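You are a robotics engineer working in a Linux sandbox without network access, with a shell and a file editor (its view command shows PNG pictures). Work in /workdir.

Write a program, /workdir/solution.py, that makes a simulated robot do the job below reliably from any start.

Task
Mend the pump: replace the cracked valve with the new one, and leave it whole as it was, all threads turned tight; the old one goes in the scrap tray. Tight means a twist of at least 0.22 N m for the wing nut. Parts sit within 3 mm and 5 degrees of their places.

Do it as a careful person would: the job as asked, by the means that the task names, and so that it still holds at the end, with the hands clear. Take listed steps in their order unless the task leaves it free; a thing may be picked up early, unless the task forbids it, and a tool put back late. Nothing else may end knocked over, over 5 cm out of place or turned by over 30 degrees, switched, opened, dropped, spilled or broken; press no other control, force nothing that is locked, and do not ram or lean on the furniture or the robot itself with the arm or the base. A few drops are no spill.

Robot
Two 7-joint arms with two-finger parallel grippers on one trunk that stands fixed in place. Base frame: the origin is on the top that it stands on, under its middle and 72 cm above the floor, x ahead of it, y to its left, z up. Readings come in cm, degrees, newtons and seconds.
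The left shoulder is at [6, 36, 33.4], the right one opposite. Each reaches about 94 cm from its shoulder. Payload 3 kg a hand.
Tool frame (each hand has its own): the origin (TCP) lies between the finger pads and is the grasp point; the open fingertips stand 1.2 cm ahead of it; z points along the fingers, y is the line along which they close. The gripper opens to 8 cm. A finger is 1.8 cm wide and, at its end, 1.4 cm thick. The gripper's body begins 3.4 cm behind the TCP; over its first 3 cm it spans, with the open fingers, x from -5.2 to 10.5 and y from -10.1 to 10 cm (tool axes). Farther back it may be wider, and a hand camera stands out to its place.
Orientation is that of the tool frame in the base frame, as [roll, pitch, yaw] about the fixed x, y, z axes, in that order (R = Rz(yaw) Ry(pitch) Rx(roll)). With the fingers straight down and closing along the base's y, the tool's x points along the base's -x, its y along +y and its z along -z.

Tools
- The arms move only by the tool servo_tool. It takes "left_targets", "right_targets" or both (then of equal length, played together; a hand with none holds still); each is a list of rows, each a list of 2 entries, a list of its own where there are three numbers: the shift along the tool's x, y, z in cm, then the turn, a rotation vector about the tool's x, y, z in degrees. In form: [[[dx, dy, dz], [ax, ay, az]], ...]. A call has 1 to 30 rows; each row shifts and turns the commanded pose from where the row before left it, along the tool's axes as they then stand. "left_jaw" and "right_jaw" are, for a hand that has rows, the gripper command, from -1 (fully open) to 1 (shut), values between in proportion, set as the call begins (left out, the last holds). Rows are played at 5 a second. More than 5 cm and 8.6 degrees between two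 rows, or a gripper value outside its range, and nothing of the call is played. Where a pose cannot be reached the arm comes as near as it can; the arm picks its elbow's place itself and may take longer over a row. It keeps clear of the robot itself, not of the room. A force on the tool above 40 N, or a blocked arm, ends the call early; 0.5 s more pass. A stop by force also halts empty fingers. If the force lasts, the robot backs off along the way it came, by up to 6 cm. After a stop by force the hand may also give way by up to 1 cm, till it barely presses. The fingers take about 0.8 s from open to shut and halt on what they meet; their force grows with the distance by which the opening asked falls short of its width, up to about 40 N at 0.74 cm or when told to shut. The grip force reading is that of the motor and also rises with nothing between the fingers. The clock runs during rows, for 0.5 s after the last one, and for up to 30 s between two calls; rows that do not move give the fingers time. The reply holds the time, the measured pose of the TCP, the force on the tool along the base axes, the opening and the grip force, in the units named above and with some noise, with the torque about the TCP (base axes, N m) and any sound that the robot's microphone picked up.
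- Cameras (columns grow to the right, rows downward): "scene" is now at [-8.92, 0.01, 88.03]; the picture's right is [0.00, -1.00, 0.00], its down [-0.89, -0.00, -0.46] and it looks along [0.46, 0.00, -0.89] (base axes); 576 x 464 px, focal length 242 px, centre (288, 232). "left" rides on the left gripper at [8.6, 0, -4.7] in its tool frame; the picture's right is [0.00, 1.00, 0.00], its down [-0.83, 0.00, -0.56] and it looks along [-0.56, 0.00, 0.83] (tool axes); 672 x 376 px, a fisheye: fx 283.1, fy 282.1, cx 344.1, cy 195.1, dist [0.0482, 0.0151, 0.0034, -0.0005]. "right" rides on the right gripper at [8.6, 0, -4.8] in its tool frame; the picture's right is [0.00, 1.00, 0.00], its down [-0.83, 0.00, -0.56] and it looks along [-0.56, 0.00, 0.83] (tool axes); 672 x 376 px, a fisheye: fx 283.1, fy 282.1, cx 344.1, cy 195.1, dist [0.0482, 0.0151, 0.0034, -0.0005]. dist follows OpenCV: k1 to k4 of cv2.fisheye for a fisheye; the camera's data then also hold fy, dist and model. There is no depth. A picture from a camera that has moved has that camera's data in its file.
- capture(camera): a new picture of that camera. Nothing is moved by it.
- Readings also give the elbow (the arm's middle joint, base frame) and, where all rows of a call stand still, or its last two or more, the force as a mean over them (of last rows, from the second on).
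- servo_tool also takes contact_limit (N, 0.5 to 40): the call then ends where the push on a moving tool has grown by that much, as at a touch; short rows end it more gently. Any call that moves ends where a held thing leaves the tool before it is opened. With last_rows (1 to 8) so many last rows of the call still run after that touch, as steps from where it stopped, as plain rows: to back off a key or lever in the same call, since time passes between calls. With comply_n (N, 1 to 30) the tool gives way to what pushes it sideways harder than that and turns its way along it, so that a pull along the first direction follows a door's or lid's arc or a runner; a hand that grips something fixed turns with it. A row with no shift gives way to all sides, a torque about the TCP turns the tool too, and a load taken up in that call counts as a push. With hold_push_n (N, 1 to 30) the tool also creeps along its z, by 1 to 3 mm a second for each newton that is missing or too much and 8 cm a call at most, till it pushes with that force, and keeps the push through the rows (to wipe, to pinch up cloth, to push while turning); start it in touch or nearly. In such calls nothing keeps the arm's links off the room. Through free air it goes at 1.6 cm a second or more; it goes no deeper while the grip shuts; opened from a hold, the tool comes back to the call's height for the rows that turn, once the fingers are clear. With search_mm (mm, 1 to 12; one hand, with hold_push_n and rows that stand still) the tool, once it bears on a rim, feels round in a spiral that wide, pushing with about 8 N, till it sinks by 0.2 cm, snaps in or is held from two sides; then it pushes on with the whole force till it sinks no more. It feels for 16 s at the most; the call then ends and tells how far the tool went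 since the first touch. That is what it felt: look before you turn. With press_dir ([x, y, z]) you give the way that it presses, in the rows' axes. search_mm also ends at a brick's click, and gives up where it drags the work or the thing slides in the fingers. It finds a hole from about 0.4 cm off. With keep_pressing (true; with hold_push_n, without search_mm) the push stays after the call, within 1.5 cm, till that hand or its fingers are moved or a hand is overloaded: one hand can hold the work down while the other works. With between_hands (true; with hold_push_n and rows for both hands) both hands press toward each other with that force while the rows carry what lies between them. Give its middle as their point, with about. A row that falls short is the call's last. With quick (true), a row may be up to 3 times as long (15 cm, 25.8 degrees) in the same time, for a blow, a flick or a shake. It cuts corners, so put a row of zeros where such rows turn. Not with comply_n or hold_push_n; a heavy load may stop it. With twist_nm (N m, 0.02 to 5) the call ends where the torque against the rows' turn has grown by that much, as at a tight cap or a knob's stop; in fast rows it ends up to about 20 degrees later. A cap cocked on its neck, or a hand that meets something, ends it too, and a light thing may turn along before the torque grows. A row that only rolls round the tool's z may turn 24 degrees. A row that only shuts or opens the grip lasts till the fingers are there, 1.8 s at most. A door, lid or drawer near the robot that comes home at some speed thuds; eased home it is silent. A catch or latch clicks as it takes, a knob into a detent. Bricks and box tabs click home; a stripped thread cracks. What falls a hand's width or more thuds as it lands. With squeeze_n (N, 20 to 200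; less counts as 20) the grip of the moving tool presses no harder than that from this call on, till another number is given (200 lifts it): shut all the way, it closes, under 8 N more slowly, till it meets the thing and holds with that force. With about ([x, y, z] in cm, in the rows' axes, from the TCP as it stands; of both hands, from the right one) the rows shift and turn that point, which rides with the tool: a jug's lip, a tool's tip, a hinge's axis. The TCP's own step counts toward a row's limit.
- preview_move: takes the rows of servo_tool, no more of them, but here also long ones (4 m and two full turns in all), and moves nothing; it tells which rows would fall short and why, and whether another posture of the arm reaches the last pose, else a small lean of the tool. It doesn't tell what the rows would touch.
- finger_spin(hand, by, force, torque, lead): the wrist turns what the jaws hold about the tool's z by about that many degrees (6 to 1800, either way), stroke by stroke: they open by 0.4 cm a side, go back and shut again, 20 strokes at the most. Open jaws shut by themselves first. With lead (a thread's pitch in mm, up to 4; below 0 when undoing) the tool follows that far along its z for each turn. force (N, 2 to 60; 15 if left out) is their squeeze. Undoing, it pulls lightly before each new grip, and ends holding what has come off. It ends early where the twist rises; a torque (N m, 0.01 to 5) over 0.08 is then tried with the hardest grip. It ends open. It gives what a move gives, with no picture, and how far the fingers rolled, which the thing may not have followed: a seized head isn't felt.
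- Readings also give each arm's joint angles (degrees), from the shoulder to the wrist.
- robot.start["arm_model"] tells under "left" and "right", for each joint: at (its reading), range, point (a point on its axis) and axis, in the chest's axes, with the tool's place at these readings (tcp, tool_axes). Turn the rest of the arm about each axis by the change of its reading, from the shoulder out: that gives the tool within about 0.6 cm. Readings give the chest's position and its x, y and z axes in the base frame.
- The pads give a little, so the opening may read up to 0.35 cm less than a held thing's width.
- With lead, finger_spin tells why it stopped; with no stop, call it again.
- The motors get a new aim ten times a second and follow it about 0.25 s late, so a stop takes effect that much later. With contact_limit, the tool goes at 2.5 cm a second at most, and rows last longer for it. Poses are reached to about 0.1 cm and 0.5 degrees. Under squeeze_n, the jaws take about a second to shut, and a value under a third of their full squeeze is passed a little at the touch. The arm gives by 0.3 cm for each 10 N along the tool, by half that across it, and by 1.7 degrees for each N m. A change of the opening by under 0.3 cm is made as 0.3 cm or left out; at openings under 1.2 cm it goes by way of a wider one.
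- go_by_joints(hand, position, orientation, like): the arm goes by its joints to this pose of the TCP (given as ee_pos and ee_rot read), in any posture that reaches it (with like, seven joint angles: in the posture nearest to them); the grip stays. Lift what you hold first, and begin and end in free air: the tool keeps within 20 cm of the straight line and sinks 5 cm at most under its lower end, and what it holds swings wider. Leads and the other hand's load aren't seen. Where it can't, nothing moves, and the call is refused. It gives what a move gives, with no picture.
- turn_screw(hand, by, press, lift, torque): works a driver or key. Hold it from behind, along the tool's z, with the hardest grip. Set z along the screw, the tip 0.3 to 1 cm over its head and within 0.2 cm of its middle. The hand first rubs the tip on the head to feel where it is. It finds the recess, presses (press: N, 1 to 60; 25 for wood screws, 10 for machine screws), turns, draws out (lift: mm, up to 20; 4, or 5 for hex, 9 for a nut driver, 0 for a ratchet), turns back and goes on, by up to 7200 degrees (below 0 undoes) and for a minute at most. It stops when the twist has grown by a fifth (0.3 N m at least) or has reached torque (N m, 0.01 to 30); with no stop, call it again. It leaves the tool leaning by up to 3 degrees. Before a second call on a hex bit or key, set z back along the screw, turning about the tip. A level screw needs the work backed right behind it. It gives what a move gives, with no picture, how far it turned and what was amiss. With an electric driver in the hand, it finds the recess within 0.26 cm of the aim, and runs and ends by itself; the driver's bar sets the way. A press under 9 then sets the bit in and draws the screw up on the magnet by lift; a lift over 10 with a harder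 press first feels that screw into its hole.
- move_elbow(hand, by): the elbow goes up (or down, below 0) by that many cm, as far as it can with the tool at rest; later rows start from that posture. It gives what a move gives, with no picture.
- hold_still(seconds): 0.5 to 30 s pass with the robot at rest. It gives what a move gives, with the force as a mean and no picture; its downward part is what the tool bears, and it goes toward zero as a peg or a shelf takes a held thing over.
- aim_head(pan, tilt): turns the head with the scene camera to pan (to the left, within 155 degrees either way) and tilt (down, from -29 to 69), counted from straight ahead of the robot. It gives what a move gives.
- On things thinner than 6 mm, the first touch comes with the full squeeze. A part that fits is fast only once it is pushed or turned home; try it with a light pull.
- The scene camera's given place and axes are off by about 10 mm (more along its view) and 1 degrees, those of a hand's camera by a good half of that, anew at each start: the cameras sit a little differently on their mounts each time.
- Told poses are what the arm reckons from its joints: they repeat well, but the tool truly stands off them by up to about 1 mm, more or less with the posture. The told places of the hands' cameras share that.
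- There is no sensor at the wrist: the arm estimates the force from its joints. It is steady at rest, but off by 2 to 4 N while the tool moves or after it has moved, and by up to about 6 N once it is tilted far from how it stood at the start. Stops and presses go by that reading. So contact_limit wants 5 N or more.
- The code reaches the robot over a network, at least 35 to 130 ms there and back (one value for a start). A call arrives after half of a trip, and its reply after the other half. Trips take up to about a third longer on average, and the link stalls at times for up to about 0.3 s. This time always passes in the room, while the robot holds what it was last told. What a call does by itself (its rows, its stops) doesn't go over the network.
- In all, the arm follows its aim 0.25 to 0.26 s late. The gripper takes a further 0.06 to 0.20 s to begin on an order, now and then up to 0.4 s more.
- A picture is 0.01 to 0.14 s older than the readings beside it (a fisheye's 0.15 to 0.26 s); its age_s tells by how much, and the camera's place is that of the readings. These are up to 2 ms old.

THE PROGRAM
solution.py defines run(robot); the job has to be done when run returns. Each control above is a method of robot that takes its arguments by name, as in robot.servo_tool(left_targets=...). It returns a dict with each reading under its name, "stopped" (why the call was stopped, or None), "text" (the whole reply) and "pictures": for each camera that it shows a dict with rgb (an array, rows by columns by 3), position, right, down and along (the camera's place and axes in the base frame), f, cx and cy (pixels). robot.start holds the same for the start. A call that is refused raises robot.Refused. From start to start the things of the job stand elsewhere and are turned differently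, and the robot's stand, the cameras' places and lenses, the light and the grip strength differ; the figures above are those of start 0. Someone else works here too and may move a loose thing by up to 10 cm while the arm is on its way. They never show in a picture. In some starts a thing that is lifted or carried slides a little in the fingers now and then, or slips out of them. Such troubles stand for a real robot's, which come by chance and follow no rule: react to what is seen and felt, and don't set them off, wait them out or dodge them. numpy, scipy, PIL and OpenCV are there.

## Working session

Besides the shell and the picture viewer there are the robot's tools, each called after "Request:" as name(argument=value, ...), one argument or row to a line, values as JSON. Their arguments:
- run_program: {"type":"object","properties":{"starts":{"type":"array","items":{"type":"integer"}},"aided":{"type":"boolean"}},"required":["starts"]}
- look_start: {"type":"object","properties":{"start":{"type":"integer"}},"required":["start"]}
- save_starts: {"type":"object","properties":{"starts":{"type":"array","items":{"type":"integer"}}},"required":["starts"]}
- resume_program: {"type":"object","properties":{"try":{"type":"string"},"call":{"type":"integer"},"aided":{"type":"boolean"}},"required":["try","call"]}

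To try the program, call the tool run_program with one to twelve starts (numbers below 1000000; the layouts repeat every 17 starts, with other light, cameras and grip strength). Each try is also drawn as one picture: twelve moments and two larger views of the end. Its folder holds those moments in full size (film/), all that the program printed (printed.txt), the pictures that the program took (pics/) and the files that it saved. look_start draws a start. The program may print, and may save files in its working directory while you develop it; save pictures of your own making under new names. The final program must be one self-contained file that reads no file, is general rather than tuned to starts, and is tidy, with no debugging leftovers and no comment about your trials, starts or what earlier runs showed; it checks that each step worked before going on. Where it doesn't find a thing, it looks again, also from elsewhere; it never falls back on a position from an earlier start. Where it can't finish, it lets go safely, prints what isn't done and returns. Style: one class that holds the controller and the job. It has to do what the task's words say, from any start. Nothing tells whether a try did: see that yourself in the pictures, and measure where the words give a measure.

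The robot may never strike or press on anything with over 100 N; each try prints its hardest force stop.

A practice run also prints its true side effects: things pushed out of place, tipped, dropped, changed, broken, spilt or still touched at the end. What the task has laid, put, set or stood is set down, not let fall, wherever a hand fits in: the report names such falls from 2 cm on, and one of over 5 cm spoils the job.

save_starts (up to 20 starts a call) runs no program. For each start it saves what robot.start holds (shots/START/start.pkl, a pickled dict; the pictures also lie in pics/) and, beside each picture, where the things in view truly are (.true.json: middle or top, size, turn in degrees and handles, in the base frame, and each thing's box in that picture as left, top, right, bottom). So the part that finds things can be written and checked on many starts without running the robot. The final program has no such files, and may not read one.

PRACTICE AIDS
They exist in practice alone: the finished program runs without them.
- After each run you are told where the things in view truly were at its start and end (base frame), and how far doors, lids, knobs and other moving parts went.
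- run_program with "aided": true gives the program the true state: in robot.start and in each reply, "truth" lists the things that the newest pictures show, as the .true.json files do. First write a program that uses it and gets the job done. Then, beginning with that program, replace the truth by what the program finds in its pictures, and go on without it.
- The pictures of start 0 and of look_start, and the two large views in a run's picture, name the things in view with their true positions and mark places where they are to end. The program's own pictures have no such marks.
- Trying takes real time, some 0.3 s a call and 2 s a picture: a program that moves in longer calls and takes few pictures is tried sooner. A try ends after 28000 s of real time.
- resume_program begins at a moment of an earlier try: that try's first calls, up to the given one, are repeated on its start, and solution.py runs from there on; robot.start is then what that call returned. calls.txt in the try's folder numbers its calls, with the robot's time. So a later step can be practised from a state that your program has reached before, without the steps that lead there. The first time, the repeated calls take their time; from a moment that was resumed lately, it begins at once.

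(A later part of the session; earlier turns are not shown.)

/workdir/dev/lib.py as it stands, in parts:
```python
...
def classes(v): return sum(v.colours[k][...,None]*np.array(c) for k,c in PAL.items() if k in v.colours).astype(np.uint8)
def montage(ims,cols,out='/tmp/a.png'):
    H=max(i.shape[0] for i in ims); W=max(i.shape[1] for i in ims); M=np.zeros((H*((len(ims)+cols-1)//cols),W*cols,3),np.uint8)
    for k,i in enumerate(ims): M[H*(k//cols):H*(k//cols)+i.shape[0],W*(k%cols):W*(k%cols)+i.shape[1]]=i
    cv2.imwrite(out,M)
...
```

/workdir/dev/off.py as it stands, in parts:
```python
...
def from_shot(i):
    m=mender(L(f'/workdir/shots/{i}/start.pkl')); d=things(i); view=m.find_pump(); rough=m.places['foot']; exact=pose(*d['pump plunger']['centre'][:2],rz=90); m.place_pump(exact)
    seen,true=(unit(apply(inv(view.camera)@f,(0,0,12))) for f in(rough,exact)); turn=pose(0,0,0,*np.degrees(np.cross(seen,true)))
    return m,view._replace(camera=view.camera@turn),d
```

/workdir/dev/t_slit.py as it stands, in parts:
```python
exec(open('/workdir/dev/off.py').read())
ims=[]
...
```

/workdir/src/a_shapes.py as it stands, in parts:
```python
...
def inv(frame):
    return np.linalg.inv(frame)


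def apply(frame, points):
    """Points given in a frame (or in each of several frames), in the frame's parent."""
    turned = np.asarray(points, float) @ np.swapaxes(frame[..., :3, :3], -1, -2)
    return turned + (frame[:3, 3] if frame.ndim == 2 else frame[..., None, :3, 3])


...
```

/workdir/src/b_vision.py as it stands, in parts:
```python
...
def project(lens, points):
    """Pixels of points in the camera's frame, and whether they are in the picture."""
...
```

```bash
cd /workdir && cat src/a_shapes.py | sed -n 1,110p; cat dev/off.py; ls shots | tr '\n' ' '
```

```text
"""Mends the rain barrel pump with the right arm.

The pump is taken apart (plunger, wing nuts, barrel), the cracked valve goes into the scrap tray,
the new one into the seat, and the pump is put together again in the leaflet's order.

Things are found by their colour and then located by fitting the edges of simple solid models to the
pictures. Moves are checked against a model of both arms and of what stands on the table before they
are played. Lengths are in cm, angles in degrees, and poses are 4x4 matrices in the base frame.
"""
from collections import namedtuple
from functools import lru_cache, partial
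from itertools import product

import cv2
import numpy as np
from scipy.optimize import least_squares
from scipy.spatial import ConvexHull, cKDTree
from scipy.spatial.transform import Rotation

# ------------------------------------------------------------------------------------------ poses


def pose(x=0.0, y=0.0, z=0.0, rx=0.0, ry=0.0, rz=0.0):
    """A pose from a shift and a rotation vector."""
    out = np.eye(4)
    out[:3, :3] = Rotation.from_rotvec([rx, ry, rz], degrees=True).as_matrix()
    out[:3, 3] = x, y, z
    return out


def twist(frame):
    """The shift and the rotation vector of a pose, as six numbers."""
    return np.r_[frame[:3, 3], Rotation.from_matrix(frame[:3, :3]).as_rotvec(degrees=True)]


def inv(frame):
    return np.linalg.inv(frame)


def apply(frame, points):
    """Points given in a frame (or in each of several frames), in the frame's parent."""
    turned = np.asarray(points, float) @ np.swapaxes(frame[..., :3, :3], -1, -2)
    return turned + (frame[:3, 3] if frame.ndim == 2 else frame[..., None, :3, 3])


def unit(vectors):
    return vectors / (np.linalg.norm(vectors, axis=-1, keepdims=True) + 1e-12)


def bearing(vector):
    return np.degrees(np.arctan2(vector[1], vector[0]))


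def wrap(angle, period=360.0):
    return (angle + period / 2) % period - period / 2


def tilt_of(frame):
    return np.degrees(np.arccos(np.clip(frame[2, 2], -1, 1)))


def hand_at(point, yaw, pitch=0.0, roll=0.0):
    """Fingers down at a point, the camera looking toward yaw; pitch leans about the closing axis."""
    return pose(*point[:3], rz=yaw) @ pose(ry=180) @ pose(rx=roll, ry=pitch)


def up(frame, height):
    return pose(z=height) @ frame


def nudged(frame, change):
    """The frame shifted, and turned about its own origin, along the base axes."""
    return pose(*(frame[:3, 3] + change[:3]), *change[3:]) @ pose(*-frame[:3, 3]) @ frame


def apart(first, second):
    """The distance and the angle between two poses."""
    change = twist(inv(first) @ second)
    return np.linalg.norm(change[:3]), np.linalg.norm(change[3:])


def close(first, second, distance, angle):
    return bool(np.all(np.less(apart(first, second), (distance, angle))))


def level_gap(first, second):
    """The distance between two poses as seen from above."""
    return np.linalg.norm((first - second)[:2, 3])


def lattice(spans, step):
    """Points a step apart that reach so far to both sides along x, y and z."""
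    axes = [step * np.arange(-round(span / step), round(span / step) + 1) for span in spans]
    return np.stack(np.meshgrid(*axes, indexing='ij'), -1).reshape(-1, 3)


# ----------------------------------------------------------------------------------------- models
# The pump's frame lies on the table under the barrel: x runs through the tie rods, y along the spout.
# A loose part has its origin in the middle of its underside.

ROD_X, ROD_TOP = 6.4, 20.33

Piece = namedtuple('Piece', 'corners edges sides planes colour')


def piece(corners, colour=''):
    """A convex piece: its edges, the two faces at each edge, and all its faces."""
    hull = ConvexHull(corners)
    faces = hull.equations
    found = np.array([(triangle[k - 1], triangle[k - 2], i, other)
"""offline: the real class on saved pictures"""
exec(open('/workdir/dev/lib.py').read()); exec(open('/workdir/src/d_job.py').read())
LAST=[]
_locate=locate
def locate(*a):
    t=time.time(); r=_locate(*a); LAST.append((r,time.time()-t)); return r
def last():
    (T,sc,sh),t=LAST[-1]; return f'{twist(T)[[0,1,2,5]].round(2)} tilt {tilt_of(T):.1f} sc {sc:.2f} sh {sh:.2f} {t:.1f}s'
class Still:
    def __init__(s,start): s.start=start
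    def capture(s,camera): return {}
    def hold_still(s,**k): return {}
_m=None
def mender(st=None):
    global _m
    import copy
    if _m is None: _m=PumpMender(Still(L('/workdir/shots/0/start.pkl')))
    m=copy.copy(_m); m.mounts={'scene':np.eye(4),'right':np.eye(4)}; m.table_tints={}; m.places={}; m.fitted=list(_m.fitted)
    if st: m.state=dict(st)
    return m
def from_view(path):
    v,d=V(path); m=mender(); m.__dict__.update(d['state']); T=d['tool']
    m.state={'right_ee_pos':T[:3,3],'right_ee_rot':Rotation.from_matrix(T[:3,:3]).as_euler('xyz',degrees=True),'right_joint angles':d['q'],'left_joint angles':d['ql'],'right_grip_width':d['width'],'pictures':{d['name']:d['lens']}}
    return m,m.look(d['name']),d
def from_shot(i):
    m=mender(L(f'/workdir/shots/{i}/start.pkl')); d=things(i); view=m.find_pump(); rough=m.places['foot']; exact=pose(*d['pump plunger']['centre'][:2],rz=90); m.place_pump(exact)
    seen,true=(unit(apply(inv(view.camera)@f,(0,0,12))) for f in(rough,exact)); turn=pose(0,0,0,*np.degrees(np.cross(seen,true)))
    return m,view._replace(camera=view.camera@turn),d
0 1 10 11 12 13 14 15 16 2 3 4 5 6 7 8 9 
```

```bash
cd /workdir && sed -n 110,170p src/a_shapes.py; cat src/b_vision.py
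```

```text
    found = np.array([(triangle[k - 1], triangle[k - 2], i, other)
                      for i, triangle in enumerate(hull.simplices)
                      for k, other in enumerate(hull.neighbors[i])
                      if other > i and faces[i, :3] @ faces[other, :3] < 0.9999])
    return Piece(corners[hull.vertices], corners[found[:, :2]], faces[found[:, 2:]],
                 np.unique(faces.round(5), axis=0), colour)


def drum(radius, bottom, top, x=0.0, y=0.0, sides=32):
    angles = np.arange(sides) * 2 * np.pi / sides
    radius *= 1 + np.pi ** 2 / (3 * sides ** 2)
    return np.array([(x + radius * np.cos(a), y + radius * np.sin(a), z) for z in (bottom, top) for a in angles])


def block(xs, ys, zs):
    return np.array([(x, y, z) for x in xs for y in ys for z in zs], float)


def hole(radius, z, x=0.0):
    """The rim of a hole, drawn on the face at height z."""
    return piece(drum(radius, z - 0.03, z + 0.002, x))


def placed(model, frame):
    return [piece(apply(frame, part.corners), part.colour) for part in model]


WING = ((0.75, 0.3), (1.47, 0.8), (1.89, 1.98), (1.63, 2.35), (1.13, 2.35), (0.75, 1.1))
KNOB = np.r_[drum(1.3, 0.34, 1.82), drum(1.09, 1.82, 2.04)]
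MODELS = {
    'foot': [piece(block((-9.46, 9.46), (-5.46, 5.46), (0, 1.74)), 'wood'),
             piece(drum(4.58, 1.74, 2.3), 'green'),
             piece(np.vstack([block((-x, x), (-y, y), (4.27, 4.96))
                              for x, y in ((1.2, 3.03), (7.36, 1.29), (7.74, 0.8))]), 'green'),
             piece(drum(3.45, 4.96, 5.84), 'green'), hole(2.61, 5.84),
             *(piece(drum(0.4, 5.4, ROD_TOP, x, sides=16)) for x in (-ROD_X, ROD_X))],
    'barrel': [piece(drum(2.5, 0, 11.0), 'brass'),
               piece(drum(3.08, 11.0, 14.5), 'green'), hole(2.48, 14.5),
               piece(block((-7.85, 7.85), (-1.36, 1.36), (12.58, 13.5)), 'green'),
               *(hole(0.51, 13.5, x) for x in (-ROD_X, ROD_X)),
               piece(drum(0.81, 2.5, 7.4, y=12.2, sides=16)[:, [0, 2, 1]], 'green'),
               piece(drum(0.78, 9.4, 11.4, y=8.4, sides=16), 'green')],
    'plunger': [piece(drum(2.12, 0, 1.5), 'orange'), piece(drum(0.3, 1.5, 14.5, sides=12)),
                piece(drum(3.0, 10.0, 10.37), 'green'),
                piece(np.r_[drum(0.9, -3.3, 3.3, x=15.15, sides=20),
                            drum(0.6, -3.6, 3.6, x=15.15, sides=20)][:, ::-1], 'wood')],
    'nut': [piece(drum(0.845, 0, 1.1, sides=24), 'brass'), hole(0.42, 1.1),
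            *(piece(np.array([(side * x, y, z) for x, z in WING for y in (-0.19, 0.19)]), 'brass')
              for side in (-1, 1))],
    'old valve': [piece(drum(2.5, 0, 0.34), 'rubber'), piece(KNOB, 'rust')],
    'new valve': [piece(drum(2.5, 0, 0.34), 'orange'), piece(KNOB), hole(1.09, 2.04)],
    'tray': [piece(np.vstack([drum(0.9, 0, 2.15, x, y, 16) for x in (-5.05, 5.05) for y in (-4.0, 4.0)]), 'steel')],
    'leaflet': [piece(np.r_[block((-21, 21), (9.4, 9.6), (0,)), block((-21, 21), (-5.6, -5.4), (26.5,))], 'paper'),
                piece(block((-21, 21), (-9.6, 9.4), (0, 0.1)))],
    'finger': [piece(block((-0.95, 0.95), (0, 1.5), (-0.7, 1.25))),
               piece(np.r_[block((-1, 1), (0.8, 1.8), (-0.6,)), block((-1.1, 1.1), (1.4, 3.0), (-3.4,))])],
}

# ----------------------------------------------------------------------------------------- vision

View = namedtuple('View', 'lens camera image colours robot hidden')
Outline = namedtuple('Outline', 'points outward colours')
Sighting = namedtuple('Sighting', 'frame score share')

# log(R/G), log(G/B) and log(G), each less that of the table top: means and spreads
COLOURS = {
    'table': ((-0.02, -0.05, -0.25), (0.07, 0.13, 0.5)),
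    'green': ((-0.45, 0.1, -1.2), (0.2, 0.25, 0.6)),
    'shaded green': ((-0.12, 0.42, -1.5), (0.1, 0.15, 0.4)),
    'wood': ((0.19, 0.22, -0.6), (0.07, 0.12, 0.5)),
    'brass': ((0.2, 0.8, -0.8), (0.13, 0.3, 0.7)),
    'orange': ((0.38, 0.35, -0.7), (0.11, 0.2, 0.5)),
    'rust': ((0.5, 0.1, -1.4), (0.15, 0.17, 0.5)),
    'rubber': ((0.05, -0.1, -1.8), (0.15, 0.2, 0.45)),
}


def tints(image):
    logs = np.log(image + 6)
    return np.stack([logs[..., 0] - logs[..., 1], logs[..., 1] - logs[..., 2], logs[..., 1]], -1)


def colour_chances(image, table, rim):
    """For each colour, a picture of how likely each pixel is to have it.
    Steel and paper only show by being darker, and bluer, than what is around them."""
    seen = tints(cv2.GaussianBlur(image, (0, 0), 0.6)) - table
    fits = np.array([np.exp(-0.5 * (((seen - mean) / spread) ** 2).sum(-1)) for mean, spread in COLOURS.values()])
    rims = cv2.morphologyEx(seen[..., 2], cv2.MORPH_BLACKHAT, np.ones((rim, rim), np.uint8))
    grey = -6 * seen[..., :2].sum(-1)
    chances = dict(zip(COLOURS, fits / (fits.sum(0) + 0.02)))
    return dict(chances, green=chances['green'] + chances['shaded green'], paper=grey.clip(-0.5, 1.5),
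                steel=(2.5 * rims).clip(max=0.6) + 0.6 * grey.clip(-0.5, 2.5))


def project(lens, points):
    """Pixels of points in the camera's frame, and whether they are in the picture."""
    across = np.hypot(points[..., 0], points[..., 1]) + 1e-9
    angle = np.arctan2(across, points[..., 2])
    if 'dist' in lens:
        scale = angle * np.polyval([*lens['dist'][::-1], 1], angle.clip(max=1.5) ** 2) / across
    else:
        scale = np.tan(angle.clip(max=1.4)) / across
    pixels = points[..., :2] * scale[..., None] * (lens['f'], lens.get('fy', lens['f'])) + (lens['cx'], lens['cy'])
    size = np.array(lens['rgb'].shape[1::-1])
    return pixels, (angle < 1.03) & ((pixels > 3) & (pixels < size - 4)).all(-1)


def shadow_mask(lens, camera, clouds):
    """The pixels behind convex things, each given by its corners."""
    mask = np.zeros(lens['rgb'].shape[:2], np.uint8)
    for cloud in clouds:
        points = apply(inv(camera), cloud)
        if (points[:, 2] > 0).mean() > 0.5:
            cv2.fillConvexPoly(mask, cv2.convexHull(project(lens, points)[0].round().astype(np.int32)), 1)
    return cv2.dilate(mask, np.ones((3, 3), np.uint8)) > 0


def in_sight(view, points):
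    """Row and column of points in the base frame, and whether nothing known hides them."""
    pixels, seen = project(view.lens, apply(inv(view.camera), points))
    cells = tuple(np.moveaxis((pixels * seen[..., None]).round().astype(int), -1, 0)[::-1])
    return cells, seen & ~view.hidden[cells]


def depths(model, eye, points):
    """Where the rays from the eye enter each piece: 1 is at the point, infinity a miss."""
    out = []
    for part in model:
        normals, offsets = part.planes[:, :3], part.planes[:, 3] + 0.02
        rate = (points - eye) @ normals.T
        cross = -(normals @ eye + offsets) / (rate + 1e-12)
        enter, leave = np.where(rate < 0, cross, 0).max(1), np.where(rate < 0, np.inf, cross).min(1)
        out.append(np.where(enter < leave, enter, np.inf))
    return np.array(out)


def outline(model, frame, view, spacing):
    """Points on the model's visible edges, so many pixels apart, each with a one pixel step off its piece."""
    eye = (inv(frame) @ view.camera)[:, 3]
    edges, owners = [], []
    for index, part in enumerate(model):
        facing = part.sides @ eye > 0
        crease = (part.sides[:, 0, :3] * part.sides[:, 1, :3]).sum(1) < 0.7
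        edges.append(part.edges[(facing.sum(1) == 1) | (facing.all(1) & crease)])
        owners += [index] * len(edges[-1])
    edges, eye = np.concatenate(edges), eye[:3]
    rays = unit(edges - eye)
    run = np.r_[0, np.cumsum(np.linalg.norm(rays[:, 1] - rays[:, 0], axis=1)) * view.lens['f'] / spacing]
    at = np.interp(np.arange(0.5, run[-1]), run, np.arange(len(run)))
    first, last = np.moveaxis(edges[at.astype(int)], 1, 0)
    owners = np.array(owners)[at.astype(int)]
    points = first + (last - first) * (at % 1)[:, None]
    outward = unit(np.cross(points - eye, last - first))
    middles = np.array([part.corners.mean(0) for part in model])[owners]
    outward *= (np.sign(((points - middles) * outward).sum(1)) * np.linalg.norm(points - eye, axis=1))[:, None]
    seen = depths(model, eye, points).min(0) > 1
    colours = np.array([part.colour for part in model])[owners]
    return Outline(points[seen], outward[seen] / view.lens['f'], colours[seen])


def colour_probes(model, frame, view, gap):
    """Pairs of points, gap pixels within and without the model's coloured patches, and each patch's colour."""
    line = outline(model, frame, view, 1.5 * gap)
    pairs = line.points + np.array([-gap, gap])[:, None, None] * line.outward
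    eye = (inv(frame) @ view.camera)[:3, 3]
    names = np.array([part.colour for part in model] + [''])
    within, without = (names[np.r_[depths(model, eye, side), np.full((1, len(side)), 9)].argmin(0)] for side in pairs)
    useful = (within == line.colours) & (without != line.colours) & (line.colours != '')
    return apply(frame, pairs[:, useful]), line.colours[useful]


def search(model, guesses, shifts, step, view):
    """Tries each guessed pose at all shifts; gives each at the shift where its coloured patches fit best,
    with a score up to 1, the best first."""
    distance = np.linalg.norm(guesses[0][:3, 3] - view.camera[:3, 3])
    gap = max(1.3, step * view.lens['f'] / distance)
    names = sorted({part.colour for part in model} - {''})
    chances = np.array([cv2.GaussianBlur(view.colours[name], (0, 0), gap / 2.5) for name in names])

    def scores(pairs, colours, moves):
        cells, seen = in_sight(view, pairs + moves[:, None, None])
        found, seen = chances[(np.searchsorted(names, colours), *cells)], seen.all(1)
        return ((found[:, 0] - found[:, 1]).clip(-1, 1) * seen).sum(1) / np.maximum(seen.sum(1), 0.6 * len(colours) + 2)

    best = []
    for guess in guesses:
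        pairs, colours = colour_probes(model, guess, view, gap)
        likely = shifts
        for probes, kept in ((6, 4000), (24, 100), (len(colours) + 1, 1)):
            if len(likely) > kept or kept == 1:
                few = slice(0, None, len(colours) // probes + 1)
                score = np.concatenate([scores(pairs[:, few], colours[few], some)
                                        for some in np.array_split(likely, len(likely) // 2000 + 1)])
                likely = likely[np.argsort(-score)[:kept]]
        best.append((pose(*likely[0]) @ guess, score.max()))
    return sorted(best, key=lambda found: -found[1])


def nearest_edges(image, pixels, normals, reach):
    """How far along its normal each pixel is from an edge in the picture, and that edge's contrast."""
    steps = np.arange(-reach - 1.5, reach + 1.6, 0.5)
    profile = 0
    for aside in (-1.2, 0, 1.2):
        start = pixels + aside * normals[:, ::-1] * (1, -1)
        grid = (start[:, None] + steps[:, None] * normals[:, None]).astype(np.float32)
        profile = profile + cv2.remap(image, grid, None, cv2.INTER_CUBIC, borderMode=cv2.BORDER_REPLICATE) / 3
    slope = np.linalg.norm(profile[:, 4:] - profile[:, :-4], axis=2)
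    contrast = (slope / (np.linalg.norm(profile[:, 4:] + profile[:, :-4], axis=2) / 2 + 30))[:, 1:-1]
    before, here, after, steps = slope[:, :-2], slope[:, 1:-1], slope[:, 2:], steps[3:-3]
    contrast = contrast * ((here >= before) & (here > after))
    best = np.arange(len(here)), (contrast.clip(max=0.3) * np.exp(-0.5 * (steps / (0.6 * reach)) ** 2)).argmax(1)
    bend = np.minimum(before[best] - 2 * here[best] + after[best], -1e-6)
    return steps[best[1]] + 0.25 * ((before[best] - after[best]) / bend).clip(-1, 1), contrast[best]


def fit(model, frame, views, slack, camera_slack=(1e-6,) * 6, reaches=(5, 4, 3, 3, 2, 2)):
    """Fits the model's edges to the pictures. The slacks say how far the pose, and the camera on its mount,
    may be off. Gives the pose, the camera's change and the share of edges that were found."""
    prior = np.diag(1 / np.r_[slack, camera_slack] ** 2)
    change = np.zeros(12)
    for reach in reaches:
        normal, pull, found = prior.copy(), -prior @ change, [False]
        now = nudged(frame, change[:6])
        for view in views:
            line = outline(model, now, view, 3.0)
            seen = in_sight(view, apply(now, line.points))[1]
            if not seen.any():
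                continue
            to_camera = inv(view.camera @ pose(*change[6:]))
            points, outward = apply(now, line.points[seen]), line.outward[seen] @ now[:3, :3].T
            local = apply(to_camera, points)
            pixels = project(view.lens, local)[0]
            along = unit(np.cross(local, outward @ to_camera[:3, :3].T))
            normals = unit(project(view.lens, local + 0.01 * along)[0] - pixels)[:, ::-1] * (1, -1)
            offsets, contrast = nearest_edges(view.image, pixels, normals, reach)
            rate = np.stack([((project(view.lens, local + 1e-4 * axis)[0] - pixels) * normals).sum(1) / 1e-4
                             for axis in np.eye(3)], 1)
            in_base = rate @ to_camera[:3, :3]
            slopes = np.c_[in_base, np.radians(np.cross(points - now[:3, 3], in_base)),
                           -rate, -np.radians(np.cross(local, rate))]
            scale = max(0.6, reach / 3)
            weights = ((contrast - 0.03) / 0.15).clip(0, 1) / (1 + (offsets / scale) ** 2) ** 2 / (3 * scale ** 2)
            normal += slopes.T @ (slopes * weights[:, None])
            pull += slopes.T @ (weights * offsets)
            found += list((np.abs(offsets) < 1.2) & (contrast > 0.05))
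        change += np.linalg.solve(normal, pull)
    return nudged(frame, change[:6]), change[6:], np.mean(found)


def locate(model, guesses, spans, step, turns, view, slack, rivals=1):
    """Searches round the guesses; for so many of the best, narrows the shift and the turns (rotation vectors)
    down and fits the edges. Gives the winner's pose, the score of its colours and the share of its edges."""
    def narrowed(frame, score):
        for part, turn in product((1 / 2, 1 / 4, 1 / 8), turns):
            turned = [nudged(frame, np.r_[0, 0, 0, turn] * part * count) for count in (0, -1, 1, -2, 2)]
            shifts = lattice(np.minimum(spans, 2 * step * part), step * part)
            frame, score = search(model, turned, shifts, step * part, view)[0]
        frame, _, share = fit(model, frame, [view], slack)
        return Sighting(frame, score, share)

    best = search(model, guesses, lattice(spans, step), step, view)[:rivals]
    return max((narrowed(*found) for found in best), key=merit)


def merit(sighting):
    return sighting.score + 2 * sighting.share


def flap_turn(view, frame):
    """How far the new valve is turned from this frame: the cut round its flap is a dark ring, open at the hinge."""
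    rings = np.array([drum(radius, 0.36, 0.36, sides=360)[:360] for radius in np.arange(1.6, 2.0, 0.04)])
    eye = (inv(frame) @ view.camera)[:3, 3]
    seen = in_sight(view, apply(frame, rings))[1].all(0) & (depths(MODELS['new valve'], eye, rings[0]).min(0) > 1)
    pixels = project(view.lens, apply(inv(view.camera) @ frame, rings))[0].astype(np.float32)
    light = cv2.remap(view.image, pixels, None, cv2.INTER_CUBIC).sum(-1) + 10
    depth = 1 - light.min(0) / np.minimum(light[0], light[-1])
    usual = np.percentile(depth[seen], 65) if seen.any() else 0
    cut = (depth.clip(max=usual) - usual / 2) * seen
    hinge = np.abs(wrap(np.arange(360) - np.arange(360)[:, None] - 270)) < 32
    return np.argmin(hinge @ cut)
```

```bash
cd /workdir && export OMP_NUM_THREADS=1 && cat > dev/t_wall.py <<'E'
exec(open('/workdir/dev/off.py').read())
ims=[]
for i in range(17):
    m,view,d=from_shot(i)
    im=view.lens['rgb'][:, :, ::-1].copy()
    im=cv2.resize(im,None,fx=2,fy=2,interpolation=cv2.INTER_CUBIC)
    for x in (50,55,60,65,70):
        for y in range(-60,70,10):
            p=project(view.lens,apply(inv(view.camera),np.array([[x,y,0.]])))[0][0]*2+0.5
            cv2.circle(im,tuple(p.round().astype(int)),2,(0,0,255) if x==60 else (255,0,0),-1)
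    im=im[270:500,200:1000]; cv2.putText(im,str(i),(5,25),0,0.8,(0,255,255),2)
    ims.append(im)
ims.append(ims[0]*0)
cv2.imwrite('/tmp/a.png',np.vstack([np.hstack(ims[2*k:2*k+2]) for k in range(5)]))
cv2.imwrite('/tmp/b.png',np.vstack([np.hstack(ims[2*k:2*k+2]) for k in range(5,9)]))
E
python dev/t_wall.py
```

```text
(no output)
```

View /tmp/a.png

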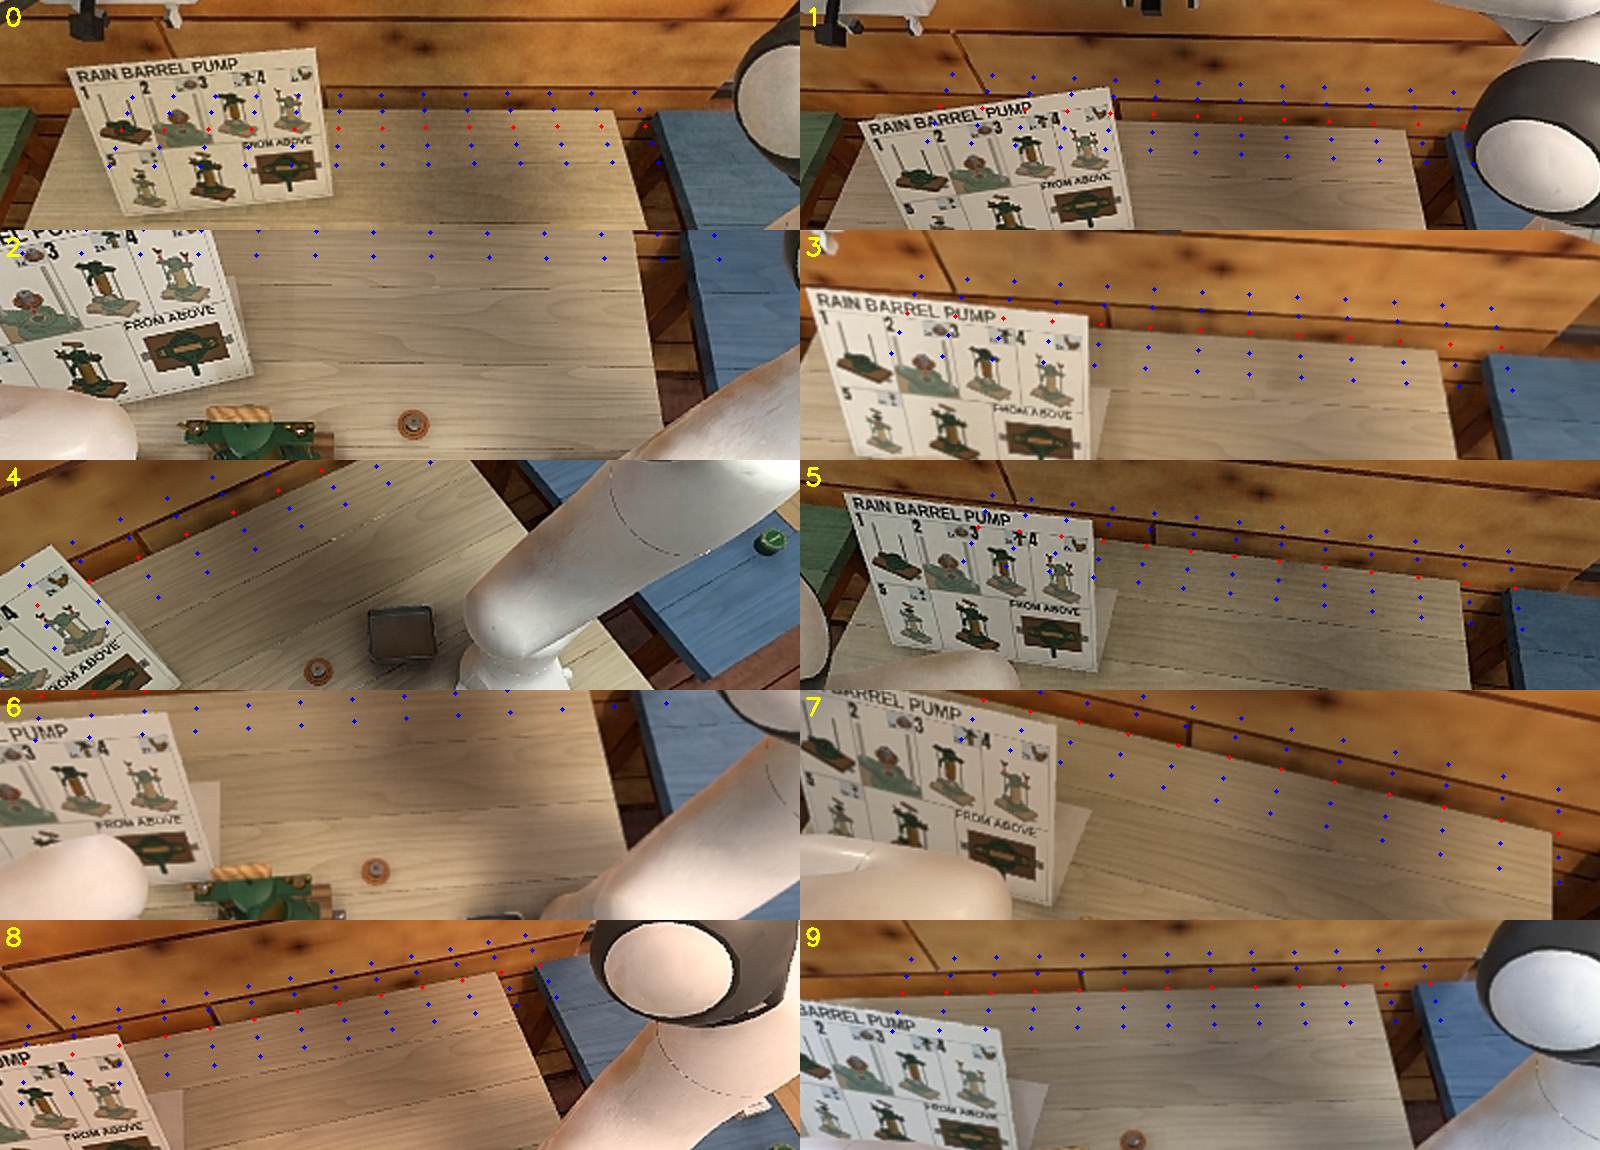

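View /tmp/b.png

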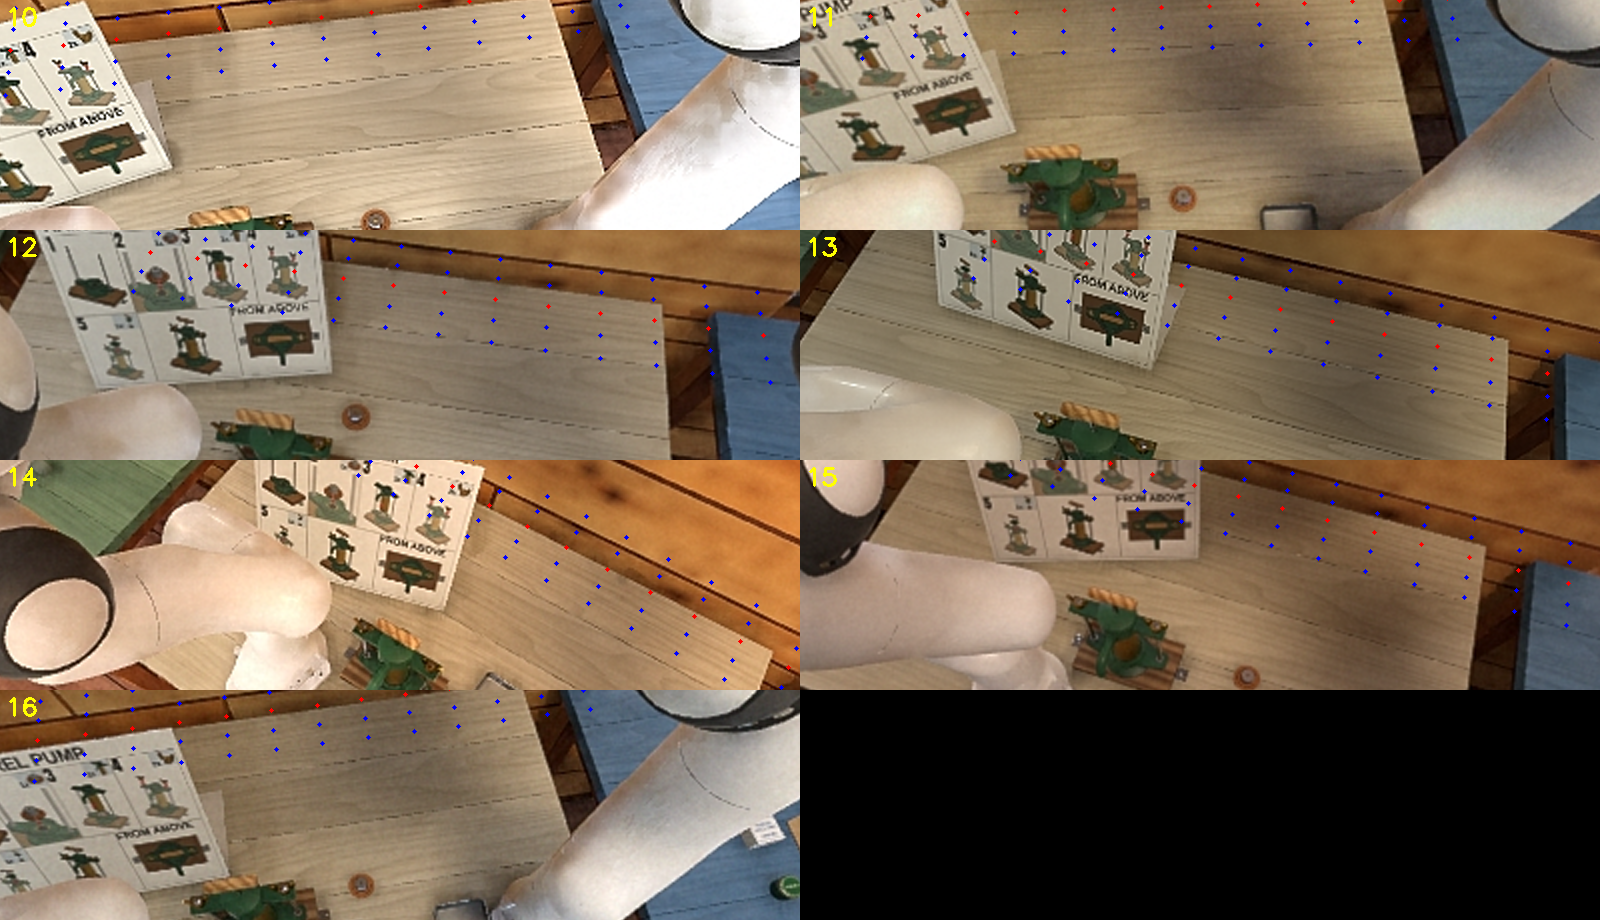

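```bash
cd /workdir && for r in 103 113 116; do echo == $r; grep -n "===\|!!!" runs/019_start$r/log.txt | cut -c1-150 | sed -n 7,9p; done; awk '/=== put in the new valve/{f=1} f' runs/019_start103/log.txt | cut -c1-230 | head -12; awk '/=== put in the new valve/{f=1} f' runs/019_start116/log.txt | cut -c1-230 | head -12
```

```text
== 103
225:=== put in the new valve (snap_191) t=274.3 cpu=22
227:!!!  RuntimeError('the arm has no clear way there') ['bring:1287', 'pick:1064', 'reach:786']
229:=== put in the new valve (snap_192) t=281.1 cpu=27
== 113
202:=== put in the new valve (snap_173) t=241.0 cpu=17
208:!!!  RuntimeError('the arm has no clear way there') ['bring:1287', 'pick:1064', 'reach:786']
210:=== put in the new valve (snap_179) t=261.1 cpu=22
== 116
201:=== put in the new valve (snap_171) t=251.2 cpu=18
207:!!!  RuntimeError('the arm has no clear way there') ['bring:1287', 'pick:1064', 'reach:786']
209:=== put in the new valve (snap_176) t=257.1 cpu=20
=== put in the new valve (snap_191) t=274.3 cpu=22
      reach NONE of 1261 best room 3.1
!!!  RuntimeError('the arm has no clear way there') ['bring:1287', 'pick:1064', 'reach:786']
#192 281.1 back_off<<module><_run_code 2  p[-2.11, -16.67, 11.76] r[179.4, -39.8, -44.8] F[-0.3, -1.2, -1.2] Tz0.11 w4.29 g0.1 q[121  -6  -1 164 -11  62  -7]  
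=== put in the new valve (snap_192) t=281.1 cpu=27
      reach NONE of 1261 best room 3.1
!!!  RuntimeError('the arm has no clear way there') ['bring:1287', 'pick:1064', 'reach:786']
#193 286.6 back_off<<module><_run_code 1  p[-2.13, -16.64, 11.75] r[179.4, -39.9, -44.7] F[-0.6, -0.8, -1.2] Tz0.07 w4.29 g0.1 q[121  -6  -1 164 -11  62  -7]  
=== put in the new valve (snap_193) t=286.6 cpu=32
      reach NONE of 1261 best room 3.1
!!!  RuntimeError('the arm has no clear way there') ['bring:1287', 'pick:1064', 'reach:786']
#194 291.9 back_off<<module><_run_code 1  p[-2.13, -16.64, 11.75] r[179.4, -39.9, -44.7] F[-0.7, -1.0, -1.2] Tz0.08 w4.29 g0.0 q[121  -6  -1 164 -11  62  -7]  
=== put in the new valve (snap_171) t=251.2 cpu=18
#172 253.7 go_by_joints<park_left_arm<pick go_by_joints {'hand': 'left'} p[16.85, -4.13, 8.83] r[-179.7, -0.1, -44.7] F[0.9, 0.2, -1.3] Tz-0.13 w4.29 g0.0 q[ 65   0   6 167  -1  13 -64]  
#173 preview right hand would fall short: row 20, 21, 22, 23, 24, 25, 26 (row 20: the arm would meet the robot's body; short by 0.5 cm and 0.0 degrees; no clear posture reaches the last pose from here; it does wit
#174 preview right hand would fall short: row 17, 18, 19, 20, 21, 22, 23 (row 17: the arm would meet the robot's body; short by 2.8 cm and 0.0 degrees; no clear posture reaches the last pose from here; it does wit
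#175 preview right hand would fall short: row 23, 24, 25, 26, 27, 28, 29 (row 23: the arm would meet the robot's body; short by 1.1 cm and 0.0 degrees; no clear posture reaches the last pose from here; it does wit
      reach NONE of 1261 best room -0.2
!!!  RuntimeError('the arm has no clear way there') ['bring:1287', 'pick:1064', 'reach:786']
#176 257.1 back_off<<module><_run_code 1  p[16.82, -4.15, 10.79] r[-179.7, 0.0, -44.7] F[0.6, -0.8, -1.8] Tz-0.17 w4.29 g0.1 q[ 66  -5   6 168   1  17 -65]  
=== put in the new valve (snap_176) t=257.1 cpu=20
#177 preview right hand would fall short: row 21, 22, 23, 24, 25, 26, 27 (row 21: the arm would meet the robot's body; short by 1.6 cm and 0.0 degrees; no clear posture reaches the last pose from here; it does wit
#178 preview right hand would fall short: row 14, 15, 16, 17 (row 14: the arm would meet the robot's body; short by 1.4 cm and 0.0 degrees; no clear posture reaches the last pose from here; it does with the tool t
      reach NONE of 1261 best room -0.2
```

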